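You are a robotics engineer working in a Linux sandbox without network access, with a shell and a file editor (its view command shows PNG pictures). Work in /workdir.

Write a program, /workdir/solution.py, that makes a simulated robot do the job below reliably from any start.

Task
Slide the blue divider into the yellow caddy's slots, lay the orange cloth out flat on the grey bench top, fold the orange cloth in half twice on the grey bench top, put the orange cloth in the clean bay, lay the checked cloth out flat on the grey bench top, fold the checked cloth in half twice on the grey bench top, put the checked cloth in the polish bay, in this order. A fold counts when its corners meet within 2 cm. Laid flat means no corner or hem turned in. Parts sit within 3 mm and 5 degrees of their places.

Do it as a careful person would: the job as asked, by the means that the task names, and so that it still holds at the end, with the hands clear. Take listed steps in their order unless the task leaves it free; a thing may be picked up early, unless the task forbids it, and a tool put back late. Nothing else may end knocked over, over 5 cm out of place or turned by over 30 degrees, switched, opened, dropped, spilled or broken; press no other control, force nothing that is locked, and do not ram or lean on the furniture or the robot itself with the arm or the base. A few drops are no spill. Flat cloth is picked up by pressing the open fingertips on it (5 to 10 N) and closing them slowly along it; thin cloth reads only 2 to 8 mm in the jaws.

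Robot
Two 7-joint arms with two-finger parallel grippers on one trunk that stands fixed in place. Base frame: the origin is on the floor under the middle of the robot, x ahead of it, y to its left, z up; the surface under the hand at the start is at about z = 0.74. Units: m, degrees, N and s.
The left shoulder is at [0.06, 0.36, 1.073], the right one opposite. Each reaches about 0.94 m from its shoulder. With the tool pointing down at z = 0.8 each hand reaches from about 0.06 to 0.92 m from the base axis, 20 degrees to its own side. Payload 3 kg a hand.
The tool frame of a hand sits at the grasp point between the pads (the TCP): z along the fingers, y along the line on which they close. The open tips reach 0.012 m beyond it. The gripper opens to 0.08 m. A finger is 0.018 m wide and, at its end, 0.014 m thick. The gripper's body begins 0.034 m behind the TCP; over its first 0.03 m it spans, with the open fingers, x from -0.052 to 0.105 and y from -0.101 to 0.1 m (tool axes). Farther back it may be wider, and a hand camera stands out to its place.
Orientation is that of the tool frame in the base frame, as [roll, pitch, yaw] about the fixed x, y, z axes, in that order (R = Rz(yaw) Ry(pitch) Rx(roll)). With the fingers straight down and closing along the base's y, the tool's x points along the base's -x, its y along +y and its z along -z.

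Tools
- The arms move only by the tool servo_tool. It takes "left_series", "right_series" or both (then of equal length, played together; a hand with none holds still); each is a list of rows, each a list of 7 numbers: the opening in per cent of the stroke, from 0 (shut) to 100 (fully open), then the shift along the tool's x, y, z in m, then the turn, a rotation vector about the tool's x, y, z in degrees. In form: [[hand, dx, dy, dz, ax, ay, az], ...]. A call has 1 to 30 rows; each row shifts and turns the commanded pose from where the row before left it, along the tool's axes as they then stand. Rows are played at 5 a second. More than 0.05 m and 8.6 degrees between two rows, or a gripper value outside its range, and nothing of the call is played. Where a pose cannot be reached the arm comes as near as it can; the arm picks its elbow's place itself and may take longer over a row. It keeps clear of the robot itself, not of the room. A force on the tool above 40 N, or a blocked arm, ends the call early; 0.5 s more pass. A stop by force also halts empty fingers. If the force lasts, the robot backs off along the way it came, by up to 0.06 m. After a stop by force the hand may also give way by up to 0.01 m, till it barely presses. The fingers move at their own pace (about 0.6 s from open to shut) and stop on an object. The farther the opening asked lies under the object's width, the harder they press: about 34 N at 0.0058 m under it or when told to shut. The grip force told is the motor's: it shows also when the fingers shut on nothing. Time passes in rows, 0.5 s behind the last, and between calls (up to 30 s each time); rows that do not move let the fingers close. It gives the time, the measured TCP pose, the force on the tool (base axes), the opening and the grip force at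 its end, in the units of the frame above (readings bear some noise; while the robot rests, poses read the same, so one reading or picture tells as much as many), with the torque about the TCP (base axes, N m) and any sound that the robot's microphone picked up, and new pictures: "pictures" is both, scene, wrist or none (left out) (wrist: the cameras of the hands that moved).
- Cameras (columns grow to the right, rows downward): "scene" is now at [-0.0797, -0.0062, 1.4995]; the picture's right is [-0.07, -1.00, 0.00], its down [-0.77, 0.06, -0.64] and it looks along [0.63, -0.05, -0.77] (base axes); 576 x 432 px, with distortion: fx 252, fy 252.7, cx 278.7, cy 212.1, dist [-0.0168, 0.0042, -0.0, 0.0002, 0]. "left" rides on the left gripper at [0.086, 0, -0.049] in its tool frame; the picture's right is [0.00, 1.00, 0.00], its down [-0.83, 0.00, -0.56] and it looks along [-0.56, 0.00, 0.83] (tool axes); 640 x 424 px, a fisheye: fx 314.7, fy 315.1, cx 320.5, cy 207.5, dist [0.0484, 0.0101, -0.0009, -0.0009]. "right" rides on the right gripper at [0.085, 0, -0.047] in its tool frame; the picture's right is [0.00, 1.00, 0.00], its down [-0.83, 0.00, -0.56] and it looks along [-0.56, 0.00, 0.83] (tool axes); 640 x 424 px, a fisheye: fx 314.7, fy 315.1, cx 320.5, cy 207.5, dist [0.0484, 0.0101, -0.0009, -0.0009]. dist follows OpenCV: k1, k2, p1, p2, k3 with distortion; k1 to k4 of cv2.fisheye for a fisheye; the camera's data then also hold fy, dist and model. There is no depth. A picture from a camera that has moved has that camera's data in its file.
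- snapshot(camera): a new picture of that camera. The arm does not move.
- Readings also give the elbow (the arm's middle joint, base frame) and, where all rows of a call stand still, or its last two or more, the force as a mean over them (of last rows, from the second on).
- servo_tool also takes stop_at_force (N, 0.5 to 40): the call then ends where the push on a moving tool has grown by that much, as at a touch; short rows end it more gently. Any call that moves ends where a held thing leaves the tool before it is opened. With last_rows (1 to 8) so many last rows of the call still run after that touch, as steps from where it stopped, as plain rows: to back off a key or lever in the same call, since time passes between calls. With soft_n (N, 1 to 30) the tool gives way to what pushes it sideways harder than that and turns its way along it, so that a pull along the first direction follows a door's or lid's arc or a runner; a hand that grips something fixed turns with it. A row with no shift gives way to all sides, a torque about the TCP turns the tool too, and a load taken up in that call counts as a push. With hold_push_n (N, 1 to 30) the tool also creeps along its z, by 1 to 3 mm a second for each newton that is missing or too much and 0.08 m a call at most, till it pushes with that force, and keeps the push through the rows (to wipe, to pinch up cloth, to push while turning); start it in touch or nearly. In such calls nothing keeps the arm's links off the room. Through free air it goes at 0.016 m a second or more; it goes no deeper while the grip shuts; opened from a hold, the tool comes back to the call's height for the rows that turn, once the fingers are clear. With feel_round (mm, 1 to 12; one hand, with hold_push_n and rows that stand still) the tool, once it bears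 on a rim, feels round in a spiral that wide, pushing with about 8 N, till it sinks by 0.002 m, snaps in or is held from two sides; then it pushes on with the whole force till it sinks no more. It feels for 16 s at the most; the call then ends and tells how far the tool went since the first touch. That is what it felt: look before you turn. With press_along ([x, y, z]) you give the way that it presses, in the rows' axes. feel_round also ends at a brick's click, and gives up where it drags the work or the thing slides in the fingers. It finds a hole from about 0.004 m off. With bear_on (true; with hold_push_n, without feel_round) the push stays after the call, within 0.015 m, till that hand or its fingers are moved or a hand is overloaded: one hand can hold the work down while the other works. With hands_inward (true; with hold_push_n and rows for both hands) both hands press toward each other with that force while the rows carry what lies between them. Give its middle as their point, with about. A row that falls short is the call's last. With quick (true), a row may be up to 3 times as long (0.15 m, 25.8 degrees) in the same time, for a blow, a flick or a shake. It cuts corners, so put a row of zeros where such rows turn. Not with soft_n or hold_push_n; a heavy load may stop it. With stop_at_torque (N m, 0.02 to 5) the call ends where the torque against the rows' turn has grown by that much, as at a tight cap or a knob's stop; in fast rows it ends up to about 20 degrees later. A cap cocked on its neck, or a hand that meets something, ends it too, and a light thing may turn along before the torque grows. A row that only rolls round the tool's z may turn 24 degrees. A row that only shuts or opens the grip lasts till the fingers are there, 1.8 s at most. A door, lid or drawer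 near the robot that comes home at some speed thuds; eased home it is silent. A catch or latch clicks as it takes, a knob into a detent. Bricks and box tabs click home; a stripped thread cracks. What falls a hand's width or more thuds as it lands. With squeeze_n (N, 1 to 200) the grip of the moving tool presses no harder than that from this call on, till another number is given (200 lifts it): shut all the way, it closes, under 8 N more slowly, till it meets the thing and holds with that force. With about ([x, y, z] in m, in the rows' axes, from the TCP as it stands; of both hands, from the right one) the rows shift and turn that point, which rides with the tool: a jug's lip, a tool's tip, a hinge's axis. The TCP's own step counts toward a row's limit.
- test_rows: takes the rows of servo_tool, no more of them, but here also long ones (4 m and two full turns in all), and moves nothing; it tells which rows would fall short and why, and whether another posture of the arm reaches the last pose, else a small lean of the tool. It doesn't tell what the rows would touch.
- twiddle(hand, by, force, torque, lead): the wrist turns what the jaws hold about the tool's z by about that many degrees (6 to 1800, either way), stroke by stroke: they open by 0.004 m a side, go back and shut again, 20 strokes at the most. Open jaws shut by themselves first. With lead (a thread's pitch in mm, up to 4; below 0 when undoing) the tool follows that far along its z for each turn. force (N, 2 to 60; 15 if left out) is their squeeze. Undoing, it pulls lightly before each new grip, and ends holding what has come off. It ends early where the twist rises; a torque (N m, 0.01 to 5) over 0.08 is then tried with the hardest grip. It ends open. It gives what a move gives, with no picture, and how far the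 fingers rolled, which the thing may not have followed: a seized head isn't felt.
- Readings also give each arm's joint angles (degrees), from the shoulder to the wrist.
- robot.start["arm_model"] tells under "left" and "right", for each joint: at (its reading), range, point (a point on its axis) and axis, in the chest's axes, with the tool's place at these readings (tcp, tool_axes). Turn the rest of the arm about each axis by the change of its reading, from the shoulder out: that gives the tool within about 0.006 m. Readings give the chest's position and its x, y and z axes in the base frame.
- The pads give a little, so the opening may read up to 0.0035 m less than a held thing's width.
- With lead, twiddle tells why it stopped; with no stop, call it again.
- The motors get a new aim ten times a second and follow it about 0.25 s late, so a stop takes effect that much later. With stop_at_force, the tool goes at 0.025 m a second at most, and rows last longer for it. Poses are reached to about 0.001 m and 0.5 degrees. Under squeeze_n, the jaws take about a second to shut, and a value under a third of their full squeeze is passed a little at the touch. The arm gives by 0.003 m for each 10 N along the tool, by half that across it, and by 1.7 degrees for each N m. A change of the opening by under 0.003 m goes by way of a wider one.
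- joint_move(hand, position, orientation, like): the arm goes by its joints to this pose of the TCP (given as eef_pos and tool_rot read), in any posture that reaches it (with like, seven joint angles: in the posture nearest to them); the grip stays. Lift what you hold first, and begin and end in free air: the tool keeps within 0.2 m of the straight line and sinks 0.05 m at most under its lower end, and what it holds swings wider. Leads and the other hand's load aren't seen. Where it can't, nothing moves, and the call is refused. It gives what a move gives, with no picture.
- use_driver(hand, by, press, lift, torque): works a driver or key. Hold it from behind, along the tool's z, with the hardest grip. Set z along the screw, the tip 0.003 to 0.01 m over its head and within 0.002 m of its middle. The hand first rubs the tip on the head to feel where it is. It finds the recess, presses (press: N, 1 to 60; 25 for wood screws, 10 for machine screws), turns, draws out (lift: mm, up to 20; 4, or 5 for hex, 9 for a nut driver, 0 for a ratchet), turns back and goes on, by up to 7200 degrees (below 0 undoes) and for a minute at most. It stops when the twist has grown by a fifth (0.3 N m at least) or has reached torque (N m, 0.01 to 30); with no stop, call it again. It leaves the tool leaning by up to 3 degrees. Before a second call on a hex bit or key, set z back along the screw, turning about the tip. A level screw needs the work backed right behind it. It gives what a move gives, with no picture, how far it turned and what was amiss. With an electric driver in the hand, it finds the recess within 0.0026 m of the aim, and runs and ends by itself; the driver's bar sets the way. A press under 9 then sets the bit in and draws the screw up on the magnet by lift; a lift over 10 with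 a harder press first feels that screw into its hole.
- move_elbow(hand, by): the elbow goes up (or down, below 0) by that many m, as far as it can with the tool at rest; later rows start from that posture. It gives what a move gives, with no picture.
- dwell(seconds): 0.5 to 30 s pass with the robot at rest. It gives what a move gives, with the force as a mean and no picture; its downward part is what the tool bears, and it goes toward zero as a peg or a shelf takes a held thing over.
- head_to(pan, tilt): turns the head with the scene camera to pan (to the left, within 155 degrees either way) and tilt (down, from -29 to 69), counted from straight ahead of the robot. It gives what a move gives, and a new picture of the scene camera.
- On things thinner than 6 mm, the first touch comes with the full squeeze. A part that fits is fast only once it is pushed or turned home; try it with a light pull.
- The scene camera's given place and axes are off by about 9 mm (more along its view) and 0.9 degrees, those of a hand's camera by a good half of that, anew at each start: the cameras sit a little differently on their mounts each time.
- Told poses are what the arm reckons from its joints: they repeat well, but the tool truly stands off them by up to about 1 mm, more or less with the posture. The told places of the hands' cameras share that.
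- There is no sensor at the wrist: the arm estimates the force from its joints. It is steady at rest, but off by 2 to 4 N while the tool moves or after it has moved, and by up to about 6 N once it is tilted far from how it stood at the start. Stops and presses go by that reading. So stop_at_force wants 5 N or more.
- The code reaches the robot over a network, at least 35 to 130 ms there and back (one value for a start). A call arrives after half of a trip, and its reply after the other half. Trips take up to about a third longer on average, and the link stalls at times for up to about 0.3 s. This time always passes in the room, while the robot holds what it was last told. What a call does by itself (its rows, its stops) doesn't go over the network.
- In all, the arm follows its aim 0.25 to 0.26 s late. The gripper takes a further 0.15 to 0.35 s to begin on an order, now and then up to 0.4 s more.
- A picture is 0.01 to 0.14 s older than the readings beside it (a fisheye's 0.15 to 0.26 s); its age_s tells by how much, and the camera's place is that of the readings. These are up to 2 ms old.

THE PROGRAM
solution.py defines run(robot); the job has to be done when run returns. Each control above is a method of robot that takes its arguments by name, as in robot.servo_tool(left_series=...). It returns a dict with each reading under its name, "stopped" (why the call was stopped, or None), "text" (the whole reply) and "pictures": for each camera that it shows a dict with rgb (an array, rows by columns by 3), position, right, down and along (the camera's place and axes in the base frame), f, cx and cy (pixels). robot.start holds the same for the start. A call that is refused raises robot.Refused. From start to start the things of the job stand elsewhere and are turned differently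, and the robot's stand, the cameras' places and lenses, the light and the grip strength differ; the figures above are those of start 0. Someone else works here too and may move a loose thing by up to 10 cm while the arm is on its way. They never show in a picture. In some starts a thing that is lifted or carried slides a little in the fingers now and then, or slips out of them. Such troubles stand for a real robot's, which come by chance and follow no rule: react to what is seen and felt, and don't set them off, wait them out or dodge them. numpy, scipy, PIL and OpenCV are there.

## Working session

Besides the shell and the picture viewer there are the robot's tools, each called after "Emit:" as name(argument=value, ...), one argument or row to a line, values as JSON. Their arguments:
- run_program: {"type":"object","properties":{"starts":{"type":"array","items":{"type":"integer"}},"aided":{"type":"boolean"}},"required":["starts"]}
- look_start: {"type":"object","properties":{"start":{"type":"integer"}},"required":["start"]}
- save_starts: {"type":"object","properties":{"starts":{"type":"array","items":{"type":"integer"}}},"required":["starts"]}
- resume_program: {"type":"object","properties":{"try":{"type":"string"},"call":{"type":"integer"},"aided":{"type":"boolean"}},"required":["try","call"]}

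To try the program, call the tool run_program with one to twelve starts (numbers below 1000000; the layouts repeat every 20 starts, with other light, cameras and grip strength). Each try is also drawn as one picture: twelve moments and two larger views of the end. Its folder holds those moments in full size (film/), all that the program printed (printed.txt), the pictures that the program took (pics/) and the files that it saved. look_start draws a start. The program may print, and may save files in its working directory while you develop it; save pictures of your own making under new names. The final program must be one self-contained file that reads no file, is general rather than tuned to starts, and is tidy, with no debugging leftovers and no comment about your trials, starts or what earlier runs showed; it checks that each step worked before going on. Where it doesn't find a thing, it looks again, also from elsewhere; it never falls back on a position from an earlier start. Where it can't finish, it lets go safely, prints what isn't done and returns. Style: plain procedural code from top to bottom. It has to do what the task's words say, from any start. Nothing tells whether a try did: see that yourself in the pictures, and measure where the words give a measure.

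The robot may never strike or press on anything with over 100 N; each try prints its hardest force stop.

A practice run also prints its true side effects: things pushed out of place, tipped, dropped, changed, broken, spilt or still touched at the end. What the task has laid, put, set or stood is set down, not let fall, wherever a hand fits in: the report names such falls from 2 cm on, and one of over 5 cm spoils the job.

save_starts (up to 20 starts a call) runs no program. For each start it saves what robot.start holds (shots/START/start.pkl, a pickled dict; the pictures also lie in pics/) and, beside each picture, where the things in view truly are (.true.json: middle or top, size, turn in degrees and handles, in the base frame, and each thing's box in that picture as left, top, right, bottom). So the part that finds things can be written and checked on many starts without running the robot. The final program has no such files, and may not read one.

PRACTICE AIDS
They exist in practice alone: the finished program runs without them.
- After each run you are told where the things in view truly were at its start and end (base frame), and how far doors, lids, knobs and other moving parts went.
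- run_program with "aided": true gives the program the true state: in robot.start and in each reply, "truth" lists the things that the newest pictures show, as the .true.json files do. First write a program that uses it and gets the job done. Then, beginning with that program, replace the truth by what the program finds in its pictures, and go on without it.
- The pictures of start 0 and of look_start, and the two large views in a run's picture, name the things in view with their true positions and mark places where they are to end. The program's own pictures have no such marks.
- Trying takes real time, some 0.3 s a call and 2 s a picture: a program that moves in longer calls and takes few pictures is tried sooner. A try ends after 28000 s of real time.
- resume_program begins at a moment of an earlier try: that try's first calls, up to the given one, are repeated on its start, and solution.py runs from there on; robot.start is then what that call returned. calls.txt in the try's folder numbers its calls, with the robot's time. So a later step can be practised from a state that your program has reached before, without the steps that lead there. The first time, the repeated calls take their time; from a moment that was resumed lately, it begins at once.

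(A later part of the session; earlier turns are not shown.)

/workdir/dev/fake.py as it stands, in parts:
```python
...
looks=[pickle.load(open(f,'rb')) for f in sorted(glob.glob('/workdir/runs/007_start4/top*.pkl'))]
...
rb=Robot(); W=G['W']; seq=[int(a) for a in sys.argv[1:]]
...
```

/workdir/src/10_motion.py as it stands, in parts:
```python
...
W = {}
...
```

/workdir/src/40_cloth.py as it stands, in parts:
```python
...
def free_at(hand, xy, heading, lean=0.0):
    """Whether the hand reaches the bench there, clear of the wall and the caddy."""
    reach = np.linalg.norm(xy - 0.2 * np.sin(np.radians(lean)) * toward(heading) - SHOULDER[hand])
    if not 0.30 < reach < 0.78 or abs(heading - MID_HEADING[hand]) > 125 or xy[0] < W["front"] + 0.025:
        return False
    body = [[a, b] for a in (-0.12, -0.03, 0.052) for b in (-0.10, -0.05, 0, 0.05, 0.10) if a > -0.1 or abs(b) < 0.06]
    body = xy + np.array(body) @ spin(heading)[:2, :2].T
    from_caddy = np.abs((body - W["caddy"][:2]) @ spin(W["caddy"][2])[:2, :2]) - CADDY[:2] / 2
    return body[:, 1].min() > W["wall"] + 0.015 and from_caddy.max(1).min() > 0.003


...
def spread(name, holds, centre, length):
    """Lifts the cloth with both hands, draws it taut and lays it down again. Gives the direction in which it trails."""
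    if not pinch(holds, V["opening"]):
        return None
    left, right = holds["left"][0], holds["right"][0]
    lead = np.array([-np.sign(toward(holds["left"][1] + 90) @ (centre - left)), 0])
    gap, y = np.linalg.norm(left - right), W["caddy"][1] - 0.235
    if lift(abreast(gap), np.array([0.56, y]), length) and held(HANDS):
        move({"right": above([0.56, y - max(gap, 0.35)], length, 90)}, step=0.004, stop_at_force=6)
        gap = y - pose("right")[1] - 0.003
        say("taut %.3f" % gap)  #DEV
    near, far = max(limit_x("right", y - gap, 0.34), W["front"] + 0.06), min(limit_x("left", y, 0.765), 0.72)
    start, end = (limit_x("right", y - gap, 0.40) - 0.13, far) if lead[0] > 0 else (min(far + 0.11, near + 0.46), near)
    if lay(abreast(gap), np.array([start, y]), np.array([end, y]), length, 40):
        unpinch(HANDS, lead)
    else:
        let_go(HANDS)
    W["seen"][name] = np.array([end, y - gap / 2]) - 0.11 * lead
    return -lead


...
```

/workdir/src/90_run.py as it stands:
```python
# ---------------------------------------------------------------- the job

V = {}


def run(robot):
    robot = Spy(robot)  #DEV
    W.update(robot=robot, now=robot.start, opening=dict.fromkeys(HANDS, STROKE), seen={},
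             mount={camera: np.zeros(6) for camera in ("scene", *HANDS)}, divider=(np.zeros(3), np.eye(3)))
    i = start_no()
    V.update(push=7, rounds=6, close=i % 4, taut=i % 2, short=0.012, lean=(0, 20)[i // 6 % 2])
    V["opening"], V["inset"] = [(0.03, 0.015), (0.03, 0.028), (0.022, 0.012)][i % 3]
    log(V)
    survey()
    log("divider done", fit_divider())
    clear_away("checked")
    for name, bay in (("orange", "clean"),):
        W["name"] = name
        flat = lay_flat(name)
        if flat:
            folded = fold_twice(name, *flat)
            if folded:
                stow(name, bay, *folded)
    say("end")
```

```bash
cd /workdir; cat src/30_divider.py; cat dev/x9.py; cat dev/aid.py; cat dev/fake.py; cat build.sh
```

```text
# ---------------------------------------------------------------- the divider
# W["divider"] is its middle and its axes (along, across, up). It is held off its middle,
# so that the left camera sees its near end and the caddy's rim in one picture.

def divider_heading():
    return bearing(W["divider"][1][:, 0])


def find_divider():
    """Looks for the divider from above with the left hand. True if it is found standing upright."""
    x, y = W["caddy"][:2]
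    upright = BENCH + 0.006 + DIVIDER[2] / 2
    W["opening"]["left"] = STROKE
    for dx, dy in ((0, 0.06), (0, 0.30), (0.12, 0.15), (0, -0.15)):
        travel({"left": lens_at(x + dx, y + dy, 1.18, 0), "right": resting("right")}, rest=2)
        picture = photo("left")
        marks = divider_marks(picture, np.array([x + dx, y + dy, upright]), 0.45)
        if marks:
            middle, (a, b), angle = cv2.minAreaRect(on_level(picture, marks[0][2], upright).astype(np.float32))
            W["divider"] = (np.array([*middle, upright]), spin(wrap(angle if a > b else angle + 90, -20, 180)))
            error = fit(marks, divider=(30, 30, 1, 1, 1, 20))
            log("divider found", round(error, 2), np.round(W["divider"][0], 4), round(divider_heading(), 1), truth("blue divider"))  #DEV
            if error < 1.0:
                return True
    return False


def take_divider():
    """Grips the upright divider by its top edge and lifts it a little."""
    for _ in range(4):
        middle, heading = W["divider"][0], divider_heading()
        travel({"left": np.array([*(middle[:2] - OFF_MIDDLE * toward(heading)), middle[2] + 0.07, heading, 0, 0])}, rest=2)
        marks = divider_marks(photo("left"), middle, 0.15)
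        if not marks:
            return False
        error = fit(marks, divider=(30, 30, 1, 1, 1, 20))
        log("divider near", round(error, 2), np.round(W["divider"][0], 4), round(divider_heading(), 1), truth("blue divider"))  #DEV
        if error > 2:
            return False
        if np.linalg.norm(W["divider"][0] - middle) < 0.012:
            break
    middle, heading = W["divider"][0], divider_heading()
    hold = np.array([*(middle[:2] - OFF_MIDDLE * toward(heading)), middle[2] + 0.013, heading, 0, 0])
    W["opening"]["left"] = 0.04
    move({"left": raised(hold, 0.04)})
    if move({"left": hold}, step=0.005, stop_at_force=10):
        grip(["left"], 0.0, squeeze_n=200)
        W["held"] = in_hand()
        if 0.001 < width("left") < 0.008 and move({"left": raised(hold, 0.035)}, step=0.012, rest=1):
            return True
    grip(["left"], 0.04)
    return False


def in_hand():
    hand = pose("left")
    return tool_axes(hand).T @ (W["divider"][0] - hand[:3]), tool_axes(hand).T @ W["divider"][1]


def measure_held(over_caddy):
    """Looks how the divider sits in the fingers, and where the caddy is under it. False if it is gone."""
    if width("left") < 0.001:
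        return False
    hand, picture = pose("left"), photo("left")
    W["divider"] = (hand[:3] + tool_axes(hand) @ W["held"][0], tool_axes(hand) @ W["held"][1])
    marks = divider_marks(picture, W["divider"][0], np.inf)
    if not marks:
        return False
    error = fit(marks, mounts=(1, 0, 0, 0, 0.2, 0.2) + (0,) * 6, divider=(20, 0.2, 20, 0.2, 20, 0.2))
    around = caddy_marks(picture) if over_caddy else []
    if around:
        fit(around, caddy=(50, 50, 20))
        error = fit(marks + around, mounts=(1, 1, 1, 0.15, 0.15, 0.15) + (0,) * 6, caddy=(5, 5, 2), divider=(5, 0.2, 5, 0.2, 3, 0.2))
    W["held"] = in_hand()
    log("held", round(error, 2), "caddy", np.round(W["caddy"], 4), "div", np.round(W["divider"][0], 4), np.round(W["held"][0], 4), np.round(holding([0, 0], 0)[3:], 1), truth("blue divider"))  #DEV
    return True


def holding(xy, height, heading=None):
    """The hand's pose that has the divider level over this place, its lower edge this high over the caddy's rim."""
    axes = spin(W["caddy"][2] - 90 if heading is None else heading) @ W["held"][1].T
    heading, pitch, roll = Rotation.from_matrix(axes * [-1, 1, -1]).as_euler("ZYX", degrees=True)
    middle = np.array([*xy, BENCH + CADDY[2] + height + DIVIDER[2] / 2])
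    return np.array([*(middle - axes @ W["held"][0]), heading, -pitch, roll])


def insert_divider():
    """Carries the divider over the caddy and lowers it into the slots."""
    seat = FLOOR - BENCH - CADDY[2]
    if not measure_held(False):
        return False
    move({"left": holding(W["divider"][0][:2], 0.04, divider_heading())}, step=0.02, rest=1)
    if not measure_held(False):
        return False
    move({"left": holding(in_caddy(0), 0.04)}, step=0.03, rest=1)
    for nudge in ((0, 0), (0, 0), (1, 0), (-1, 0), (0, 1.5), (0, -1.5), (2, 0), (-2, 0)):
        for height in (0.015, 0.005, 0.005):
            if not measure_held(True):
                return False
            goal = in_caddy(nudge[0] / 1000, nudge[1] / 1000)
            move({"left": holding(goal, height)}, step=0.012, rest=1)
        say("aimed %s" % np.round(holding(goal, 0.005)[:4] - pose("left")[:4], 4), ["left"])  #DEV
        if move({"left": holding(goal, -0.012)}, step=0.002, stop_at_force=6) and measure_held(False):
            entered = W["divider"][0][2] < BENCH + CADDY[2] + DIVIDER[2] / 2 - 0.008 and W["divider"][1][2, 2] > np.cos(np.radians(2.5))
            if entered:
                move({"left": holding(goal, seat - 0.004)}, step=0.004, stop_at_force=10)
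                say("pushed", ["left"])  #DEV
                if pose("left")[2] < holding(goal, seat + 0.005)[2]:
                    grip(["left"], 0.04)
                    move({"left": raised(pose("left"), 0.06)})
                    return True
        say("blocked", ["left"])  #DEV
        move({"left": np.array([*pose("left")[:2], holding(goal, 0.025)[2], *pose("left")[3:]])}, step=0.015, rest=1)
    return False


def divider_seated():
    """Looks whether the divider stands in its slots, all the way down."""
    x, y = W["caddy"][:2]
    W["opening"]["left"] = STROKE
    travel({"left": lens_at(x - 0.13, y + 0.02, 1.05, 0, -12), "right": resting("right")}, rest=2)
    picture = photo("left")
    fit(caddy_marks(picture), caddy=(50, 50, 20))
    seat = np.array([*W["caddy"][:2], FLOOR + DIVIDER[2] / 2])
    marks = divider_marks(picture, seat, 0.06)
    if not marks:
        return False
    W["divider"] = (seat, spin(W["caddy"][2] - 90))
    error = fit(marks, divider=(2, 1, 10, 1, 10, 1))
    tilt = np.degrees(np.arccos(min(1.0, W["divider"][1][2, 2])))
    log("seated", round(error, 2), np.round(W["divider"][0] - seat, 4), round(tilt, 1), truth("blue divider"))  #DEV
    return error < 1.5 and np.linalg.norm(W["divider"][0] - seat) < 0.004 and tilt < 3


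def fit_divider():
    for _ in range(4):
        if find_divider() and take_divider() and insert_divider() and divider_seated():
            return True
        if W["opening"]["left"] == 0 and width("left") > 0.001:
            return False
    return False


import random
V = dict(opening=0.04, side=0.014, flap=0.005, both=1.25, squeeze=30, press=8, draw=0.035, more=0.004, back=0.005, speed=0.035, pics=False, rounds=12, flat=0.012, inset3=0.025)
RND=random.Random()
def late(): return W["now"]["clock"]>V["until"]
def again():
    V["flats"]+=1
    return V["flats"]>=2
def vary(share):
    V.update(opening=RND.choice([0.04,0.04,0.05]),flap=RND.choice([0.004,0.012]),draw=RND.choice([0.03,0.045]),more=RND.choice([0.0,0.012]),back=RND.choice([0.0,0.012]),squeeze=RND.choice([12,30]),press=8,both=1.25,pics=share>0.8 and RND.random()<0.3)
    if share<0.8 and V["J"]: V.update(both=0,opening=0.05)
    log("VARIANT",{k:V[k] for k in ("opening","flap","draw","more","back","squeeze","both")})
def vary2():
    V["n2"]+=1
    V["opening2"],V["push2"],V["toward hems"]=[(0.06,8,0),(0.08,8,0),(0.07,18,0),(0.07,8,0.025),(0.07,8,-0.025),(0.07,4,0)][V["n2"]%6]; V["squeeze"]=30
    log("VARIANT2",V["opening2"],V["push2"],V["toward hems"])
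def run(robot):
    robot=Spy(robot)
    W.update(robot=robot, now=robot.start, opening=dict.fromkeys(HANDS, STROKE), seen={}, chance=np.random.default_rng(1),
             mount={camera: np.zeros(6) for camera in ("scene", *HANDS)}, divider=(np.zeros(3), np.eye(3)))
    i=start_no(); RND.seed(i); V.update(J=i%2,n2=i//2,inset3=(0.015,0.03)[i//2%2])
    survey()
    W["name"]="checked"; clear_away("checked")
    for name,bay,until in (("orange","clean",400),("checked","polish",780)):
        W["name"]=name; V.update(until=until,flats=0)
        corners=lay_flat(name)
        V.update(back=0,pics=False,squeeze=30)
        if corners is not None: corners=fold_first(name,corners)
        if corners is not None: corners=fold_second(name,corners)
        if corners is not None: stow(name,bay,corners)
        elif name=="orange":
            o=look_at(name); c=centre_of(o)
            if pinch({"left":(c,-45.0,0.0)},0.07):
                g=in_caddy(BAY); move({"left":[above(c,0.26,-45),above(g,0.26,0),above(g,0.05,0)]}); let_go(["left"])
    say("end")

import time
STARTS={0: [0.543, 0.2934, 0.9866], 1: [0.4734, 0.2556, 1.0824], 2: [0.5218, 0.212, 1.0417], 3: [0.5691, 0.2068, 1.0203], 4: [0.5251, 0.1282, 0.9927], 5: [0.6208, 0.2337, 1.0762], 6: [0.5815, 0.1917, 0.9908], 7: [0.5793, 0.2485, 0.992], 8: [0.5557, 0.1659, 1.095], 9: [0.6393, 0.2428, 1.0041], 10: [0.4792, 0.0734, 0.9965], 11: [0.6127, 0.2671, 1.0768], 12: [0.5164, 0.1738, 1.0063], 13: [0.5843, 0.2169, 1.0846], 14: [0.6298, 0.282, 1.0693], 15: [0.5476, 0.2002, 1.0675], 16: [0.5257, 0.1527, 0.9993], 17: [0.534, 0.1495, 1.0515], 18: [0.5488, 0.2823, 1.0899], 19: [0.6439, 0.2283, 1.0689]}
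LOG=open("log.txt","w")
T0=time.time()
def log(*a):
    print(*a,file=LOG,flush=True)
def start_no():
    p=np.array(W["robot"].start["left_eef_pos"])
    return min(STARTS,key=lambda i:np.linalg.norm(p-STARTS[i]))
TR={}
def note(r):
    if r and r.get("truth"):
        for o in r["truth"]: TR[o["name"]]=o
def truth(name):
    t=TR.get(name)
    if name=="blue divider" and t: return (t["centre"],t["yaw"],t["tilt"])
    if name=="yellow wiper caddy" and not t: return {"centre":None}
    return t
class Spy:
    def __init__(s,r):
        s.r=r; s.start=r.start; s.Refused=r.Refused; s.n=0; note(r.start)
    def __getattr__(s,k):
        f=getattr(s.r,k)
        def g(**kw):
            out=f(**kw); s.n+=1; note(out)
            if out.get("stopped") and "as much as was asked" not in out["stopped"]: log("   STOP call",s.n,out["stopped"][:150])
            return out
        return g

def say(tag="",hands=("left","right")):
    n = W["now"]
    log(tag, "#%d t=%.0f(%.0f)" % (W["robot"].n,n["clock"],time.time()-T0), *["| %s %s F%s w%.1f" % (h[0].upper(), np.round(n[h + "_eef_pos"],4).tolist(), n[h + "_wrist_force"], 1000*n[h + "_grip_width"]) for h in hands], "elb %.2f" % (n["right_elbow"][1]-W.get("wall",0)), np.round(n["right_joint angles"]).astype(int).tolist())
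def cl(name,tag=""):
    if tag=="hang" and TR: photo("scene")
    t = truth(name+" cloth")
    if not t: return
    c=np.array(t["own_corners"])
    log("   ",tag, name[:3], np.round(c*1000).astype(int).tolist(), "open",t["lies_open"], "top",t["top_z"],"sides",np.round(1000*np.linalg.norm(c-np.roll(c,-1,0),axis=1)).astype(int).tolist())
    return c
SHOT=[0]
def snapshot_log(name,outline):
    import pickle
    SHOT[0]+=1
    say("look%02d"%SHOT[0],[])
    cl(name,"seen")
    x0,y0=W["front"]-0.03,W["wall"]
    v,_=top_view(W["picture"],(x0,x0+0.56),(y0,y0+0.72),BENCH+0.003,0.0015)
    v=np.clip(balanced(v)*130,0,255).astype(np.uint8)[:,:,::-1].copy()
    px=lambda p:(int((p[1]-y0)/0.0015),int((p[0]-x0)/0.0015))
    if outline is not None:
        for p in outline[::3]: cv2.circle(v,px(p),0,(255,255,0),-1)
    t=truth(name+" cloth")
    if t:
        for p in t["own_corners"]: cv2.circle(v,px(p),3,(0,255,255),1)
    cv2.imwrite("top%02d.png"%SHOT[0],v[::-1,::-1])
    pickle.dump(dict(name=name,outline=outline,truth=t,call=W["robot"].n,W={k:W[k] for k in ("front","wall","caddy","mount","picture")}),open("top%02d.pkl"%SHOT[0],"wb"))
def tr(name=None):
    return np.array(truth((name or W["name"])+" cloth")["own_corners"])
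def off_true(points):
    if not truth(W["name"]+" cloth"): return None
    return np.round(1000*np.linalg.norm(tr()[None,:,:2]-np.array(points)[:,None],axis=2).min(1))
def pairs(name):
    if not truth(name+" cloth"): return None
    t=tr(name); return np.round(np.sort([np.linalg.norm(p-q) for k,p in enumerate(t) for q in t[:k]])*1000)
# dry run against a kinematic stand-in with recorded pictures, to catch coding errors
import sys,os,pickle,glob,copy
os.chdir('/tmp'); src=open('/workdir/solution.py').read(); G={}; exec(compile(src,'solution.py','exec'),G)
import numpy as np; from scipy.spatial.transform import Rotation as R
start=pickle.load(open('/workdir/shots/4/start.pkl','rb'))
looks=[pickle.load(open(f,'rb')) for f in sorted(glob.glob('/workdir/runs/007_start4/top*.pkl'))]
class Robot:
    class Refused(Exception): pass
    def __init__(s): s.start=start; s.now={k:v for k,v in start.items() if k!='pictures'}; s.k=0
    def servo_tool(s,**kw):
        n=dict(s.now)
        for h in ('left','right'):
            rows=kw.get(h+'_series')
            if not rows: continue
            assert len(rows)<=30
            p=np.array(n[h+'_eef_pos']); r=R.from_euler('xyz',n[h+'_tool_rot'],degrees=True)
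            for row in rows:
                assert 0<=row[0]<=100 and np.linalg.norm(row[1:4])<=0.05 and np.linalg.norm(row[4:])<=8.6,row
                p=p+r.apply(row[1:4]); r=r*R.from_rotvec(row[4:],degrees=True)
            n[h+'_eef_pos']=p.tolist(); n[h+'_tool_rot']=r.as_euler('xyz',degrees=True).tolist(); n[h+'_grip_width']=max(0.003,rows[-1][0]*0.0008)
        n['clock']+=len(rows or kw['left_series'])*0.2+0.6; s.now=n; return n
    def joint_move(s,**kw): return s.now
    def snapshot(s,camera): return dict(pictures={camera:s.pic},truth=s.truth)
rb=Robot(); W=G['W']; seq=[int(a) for a in sys.argv[1:]]
def survey(): W.update({k:looks[0]['W'][k] for k in ('front','wall','caddy','mount')},bay=dict(clean=.095,polish=-.095)); return True
G['survey']=survey; G['fit_divider']=lambda:True; old=G['look_at']
def look_at(name):
    D=looks[seq.pop(0)-1] if seq else sys.exit('ran out of looks'); rb.pic=D['W']['picture']; rb.truth=[D['truth']]; return old(name)
G['look_at']=look_at
if 'V' in G: G['V'].update(flat=0.03); G['again']=lambda:True
G['run'](rb)
#!/bin/bash
# build.sh dev [runfile] | final
cd /workdir/src
if [ "$1" = final ]; then cat [0-8]*.py 90_run.py | grep -v '#DEV' > ../solution.py
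else cat [0-8]*.py ../dev/aid.py ${2:-90_run.py} > ../solution.py; fi
python3 -m py_compile ../solution.py && wc -l ../solution.py
```

```bash
cd /workdir; python3 - <<'E'
import re
p='src/40_cloth.py'; s=open(p).read()
s=s.replace('W["caddy"][1] - 0.235','W["caddy"][1] - 0.255')
s=s.replace('for a in (-0.12, -0.03, 0.052)','for a in (-0.112, -0.03, 0.052)')
open(p,'w').write(s)
E
cat > dev/fake2.py <<'E'
# dry run with synthetic outlines, to catch coding errors in folds and stowing
import sys,os,pickle,glob,copy
exec(open('/workdir/dev/fake.py').read().split("def look_at")[0])
def rect(c,size,h=3):
    k=(np.array([[1,1],[1,-1],[-1,-1],[-1,1]])*size/2)@G['spin'](h)[:2,:2].T+c
    return np.vstack([a+np.arange(0,1,0.004/np.linalg.norm(b-a))[:,None]*(b-a) for a,b in zip(k,np.roll(k,-1,0))])
import inspect
D=looks[5]; rb.pic=D['W']['picture']; rb.truth=[D['truth'],dict(D['truth'],name='checked cloth')]
def look_at(name):
    f=[x.function for x in inspect.stack()]
    c=W['seen'].get(name,np.array([0.55,-0.2])); print(f[1:3],np.round(c,3))
    if 'clear_away' in f: return None
    if 'fold_second' in f or 'stow' in f: return rect(c,np.array([.137,.137]))
    if 'fold_first' in f: return rect(c,np.array([.137,.274]))
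    return rect(c,np.array([.274,.274]))
G['look_at']=look_at
G['run'](rb)
E
./build.sh dev ../dev/x9.py; python3 dev/fake2.py; cut -c1-200 /tmp/log.txt | head -70
```

```text
1110 ../solution.py
['clear_away', 'run'] [ 0.55 -0.2 ]
['lay_flat', 'run'] [ 0.55 -0.2 ]Traceback (most recent call last):
  File "/workdir/dev/fake2.py", line 17, in <module>
    G['run'](rb)
    ~~~~~~~~^^^^
  File "solution.py", line 1101, in run
    corners=lay_flat(name)
  File "solution.py", line 929, in lay_flat
    log("state", name, turn, "share %.2f" % share, "corners", np.round(at_corners * 1000), "sides %.0f" % (at_sides * 1000), "true", off_true(corners), "open", truth(name + " cloth")["lies_open"])  #DEV
                                                                                                                                                                ~~~~~~~~~~~~~~~~~~~~~~^^^^^^^^^^^^^
TypeError: 'NoneType' object is not subscriptable
```

```bash
cd /workdir; sed -i 's/^    f=\[x.function for x in inspect.stack()\]/    f=[x.function for x in inspect.stack()]; G["photo"]("right") if False else W["robot"].snapshot(camera="right")/' dev/fake2.py;  python3 dev/fake2.py; cut -c1-200 /tmp/log.txt | head -90
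```

```text
['clear_away', 'run'] [ 0.55 -0.2 ]
['lay_flat', 'run'] [ 0.55 -0.2 ]
['lay_flat', 'run'] [ 0.507 -0.228]
['folded', 'fold_first'] [ 0.502 -0.174]
['folded', 'fold_second'] [ 0.52  -0.128]
['lay_flat', 'run'] [ 0.55 -0.2 ]
['lay_flat', 'run'] [ 0.593 -0.228]
['folded', 'fold_first'] [ 0.502 -0.174]
['folded', 'fold_second'] [ 0.52  -0.128]
state orange 0 share 1.00 corners [0. 0. 0. 0.] sides 2 true [62. 97. 84. 74.] open 0.96
VARIANT {'opening': 0.04, 'flap': 0.012, 'draw': 0.03, 'more': 0.012, 'back': 0.012, 'squeeze': 12, 'both': 1.25}
hem 2 3
touch #5 t=6(0) | L [0.445, -0.0824, 0.759] F[0.0, 0.0, 0.0] w40.0 | R [0.4564, -0.326, 0.759] F[0.0, 0.0, 0.0] w40.0 elb 0.25 [7, 7, 5, 122, -1, 51, 12]
pinch #6 t=7(0) | L [0.445, -0.0824, 0.759] F[0.0, 0.0, 0.0] w3.0 | R [0.4564, -0.326, 0.759] F[0.0, 0.0, 0.0] w3.0 elb 0.25 [7, 7, 5, 122, -1, 51, 12]
taut 0.347 #8 t=16(0) | L [0.56, -0.0547, 1.002] F[0.0, 0.0, 0.0] w3.0 | R [0.56, -0.4047, 1.002] F[0.0, 0.0, 0.0] w3.0 elb 0.25 [7, 7, 5, 122, -1, 51, 12]
hung #9 t=18(0) | L [0.8128, -0.0547, 1.022] F[0.0, 0.0, 0.0] w3.0 | R [0.8128, -0.4017, 1.022] F[0.0, 0.0, 0.0] w3.0 elb 0.25 [7, 7, 5, 122, -1, 51, 12]
    hang ora [[395, -264, 743], [394, 3, 747], [655, 1, 749], [639, -250, 741]] open 0.96 top 0.757 sides [267, 261, 252, 244]
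pressed #12 t=23(0) | L [0.3974, -0.0547, 0.758] F[0.0, 0.0, 0.0] w3.0 | R [0.3974, -0.4017, 0.758] F[0.0, 0.0, 0.0] w3.0 elb 0.25 [7, 7, 5, 122, -1, 51, 12]
drawn #14 t=26(0) | L [0.3674, -0.0547, 0.758] F[0.0, 0.0, 0.0] w52.0 | R [0.3674, -0.4017, 0.758] F[0.0, 0.0, 0.0] w52.0 elb 0.25 [7, 7, 5, 122, -1, 51, 12]
state orange 1 share 1.00 corners [0. 0. 0. 0.] sides 2 true [ 87. 109. 110. 106.] open 0.96
touch #20 t=32(0) | L [0.5012, -0.1094, 0.759] F[0.0, 0.0, 0.0] w50.0 | R [0.5137, -0.347, 0.759] F[0.0, 0.0, 0.0] w50.0 elb 0.25 [7, 7, 5, 122, -1, 51, 12]
pinch #21 t=33(0) | L [0.5012, -0.1094, 0.759] F[0.0, 0.0, 0.0] w3.0 | R [0.5137, -0.347, 0.759] F[0.0, 0.0, 0.0] w3.0 elb 0.25 [7, 7, 5, 122, -1, 51, 12]
hung #23 t=37(0) | L [0.654, -0.0547, 0.897] F[0.0, 0.0, 0.0] w3.0 | R [0.654, -0.2927, 0.897] F[0.0, 0.0, 0.0] w3.0 elb 0.25 [7, 7, 5, 122, -1, 51, 12]
FOLDED [0.14 0.27] corners [0. 0. 0. 0.] sides 2 rect [0.137 0.274] PAIRS [244. 252. 261. 267. 352. 371.]
VARIANT2 0.07 8 0.025
touch #30 t=48(0) | R [0.5275, -0.1724, 0.759] F[0.0, 0.0, 0.0] w70.0 elb 0.25 [7, 7, 5, 122, -1, 51, 12]
pinch #31 t=49(0) | R [0.5275, -0.1724, 0.759] F[0.0, 0.0, 0.0] w3.0 elb 0.25 [7, 7, 5, 122, -1, 51, 12]
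    gathered ora [[395, -264, 743], [394, 3, 747], [655, 1, 749], [639, -250, 741]] open 0.96 top 0.757 sides [267, 261, 252, 244]
hung #34 t=52(0) | R [0.52, -0.2697, 0.886] F[0.0, 0.0, 0.0] w3.0 elb 0.25 [7, 7, 5, 122, -1, 51, 12]
    hang ora [[395, -264, 743], [394, 3, 747], [655, 1, 749], [639, -250, 741]] open 0.96 top 0.757 sides [267, 261, 252, 244]
FOLDED [0.14 0.14] corners [0. 0. 0. 0.] sides 2 rect [0.137 0.137] PAIRS [244. 252. 261. 267. 352. 371.]
touch #42 t=63(0) | L [0.5172, -0.0748, 0.759] F[0.0, 0.0, 0.0] w60.0 elb 0.25 [7, 7, 5, 122, -1, 51, 12]
pinch #43 t=64(0) | L [0.5172, -0.0748, 0.759] F[0.0, 0.0, 0.0] w3.0 elb 0.25 [7, 7, 5, 122, -1, 51, 12]
    hang ora [[395, -264, 743], [394, 3, 747], [655, 1, 749], [639, -250, 741]] open 0.96 top 0.757 sides [267, 261, 252, 244]
in bay #47 t=72(0) | L [0.6199, 0.2501, 0.782] F[0.0, 0.0, 0.0] w3.0 elb 0.25 [7, 7, 5, 122, -1, 51, 12]
    stowed ora [[395, -264, 743], [394, 3, 747], [655, 1, 749], [639, -250, 741]] open 0.96 top 0.757 sides [267, 261, 252, 244]
STOWED [244. 252. 261. 267. 352. 371.]
state checked 0 share 1.00 corners [0. 0. 0. 0.] sides 2 true [62. 97. 84. 74.] open 0.96
VARIANT {'opening': 0.04, 'flap': 0.012, 'draw': 0.045, 'more': 0.0, 'back': 0.0, 'squeeze': 30, 'both': 1.25}
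hem 0 1
touch #55 t=83(0) | L [0.6436, -0.074, 0.759] F[0.0, 0.0, 0.0] w40.0 | R [0.655, -0.3176, 0.759] F[0.0, 0.0, 0.0] w40.0 elb 0.25 [7, 7, 5, 122, -1, 51, 12]
pinch #56 t=84(0) | L [0.6436, -0.074, 0.759] F[0.0, 0.0, 0.0] w3.0 | R [0.655, -0.3176, 0.759] F[0.0, 0.0, 0.0] w3.0 elb 0.25 [7, 7, 5, 122, -1, 51, 12]
taut 0.347 #58 t=92(0) | L [0.56, -0.0547, 1.002] F[0.0, 0.0, 0.0] w3.0 | R [0.56, -0.4047, 1.002] F[0.0, 0.0, 0.0] w3.0 elb 0.25 [7, 7, 5, 122, -1, 51, 12]
hung #59 t=95(0) | L [0.3278, -0.0547, 1.022] F[0.0, 0.0, 0.0] w3.0 | R [0.3278, -0.4017, 1.022] F[0.0, 0.0, 0.0] w3.0 elb 0.25 [7, 7, 5, 122, -1, 51, 12]
    hang che [[395, -264, 743], [394, 3, 747], [655, 1, 749], [639, -250, 741]] open 0.96 top 0.757 sides [267, 261, 252, 244]
pressed #62 t=100(0) | L [0.7028, -0.0547, 0.758] F[0.0, 0.0, 0.0] w3.0 | R [0.7028, -0.4017, 0.758] F[0.0, 0.0, 0.0] w3.0 elb 0.25 [7, 7, 5, 122, -1, 51, 12]
drawn #64 t=102(0) | L [0.7478, -0.0547, 0.758] F[0.0, 0.0, 0.0] w40.0 | R [0.7478, -0.4017, 0.758] F[0.0, 0.0, 0.0] w40.0 elb 0.25 [7, 7, 5, 122, -1, 51, 12]
state checked 1 share 1.00 corners [0. 0. 0. 0.] sides 2 true [109. 146. 128. 115.] open 0.96
touch #70 t=108(0) | L [0.5866, -0.1094, 0.759] F[0.0, 0.0, 0.0] w50.0 | R [0.5991, -0.347, 0.759] F[0.0, 0.0, 0.0] w50.0 elb 0.25 [7, 7, 5, 122, -1, 51, 12]
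pinch #71 t=109(0) | L [0.5866, -0.1094, 0.759] F[0.0, 0.0, 0.0] w3.0 | R [0.5991, -0.347, 0.759] F[0.0, 0.0, 0.0] w3.0 elb 0.25 [7, 7, 5, 122, -1, 51, 12]
hung #73 t=113(0) | L [0.654, -0.0547, 0.897] F[0.0, 0.0, 0.0] w3.0 | R [0.654, -0.2927, 0.897] F[0.0, 0.0, 0.0] w3.0 elb 0.25 [7, 7, 5, 122, -1, 51, 12]
FOLDED [0.14 0.27] corners [0. 0. 0. 0.] sides 2 rect [0.137 0.274] PAIRS [244. 252. 261. 267. 352. 371.]
VARIANT2 0.07 8 -0.025
touch #80 t=124(0) | R [0.4775, -0.175, 0.759] F[0.0, 0.0, 0.0] w70.0 elb 0.25 [7, 7, 5, 122, -1, 51, 12]
pinch #81 t=125(0) | R [0.4775, -0.175, 0.759] F[0.0, 0.0, 0.0] w3.0 elb 0.25 [7, 7, 5, 122, -1, 51, 12]
    gathered che [[395, -264, 743], [394, 3, 747], [655, 1, 749], [639, -250, 741]] open 0.96 top 0.757 sides [267, 261, 252, 244]
hung #84 t=128(0) | R [0.52, -0.2697, 0.886] F[0.0, 0.0, 0.0] w3.0 elb 0.25 [7, 7, 5, 122, -1, 51, 12]
    hang che [[395, -264, 743], [394, 3, 747], [655, 1, 749], [639, -250, 741]] open 0.96 top 0.757 sides [267, 261, 252, 244]
FOLDED [0.14 0.14] corners [0. 0. 0. 0.] sides 2 rect [0.137 0.137] PAIRS [244. 252. 261. 267. 352. 371.]
touch #92 t=139(1) | L [0.5172, -0.0748, 0.759] F[0.0, 0.0, 0.0] w60.0 elb 0.25 [7, 7, 5, 122, -1, 51, 12]
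pinch #93 t=140(1) | L [0.5172, -0.0748, 0.759] F[0.0, 0.0, 0.0] w3.0 elb 0.25 [7, 7, 5, 122, -1, 51, 12]
    hang che [[395, -264, 743], [394, 3, 747], [655, 1, 749], [639, -250, 741]] open 0.96 top 0.757 sides [267, 261, 252, 244]
in bay #97 t=148(1) | L [0.4299, 0.2505, 0.782] F[0.0, 0.0, 0.0] w3.0 elb 0.25 [7, 7, 5, 122, -1, 51, 12]
    stowed che [[395, -264, 743], [394, 3, 747], [655, 1, 749], [639, -250, 741]] open 0.96 top 0.757 sides [267, 261, 252, 244]
STOWED [244. 252. 261. 267. 352. 371.]
end #101 t=152(1) | L [0.4885, 0.2005, 1.0003] F[0.0, 0.0, 0.0] w80.0 | R [0.54, -0.3197, 0.972] F[0.0, 0.0, 0.0] w30.0 elb 0.25 [7, 7, 5, 122, -1, 51, 12]
```

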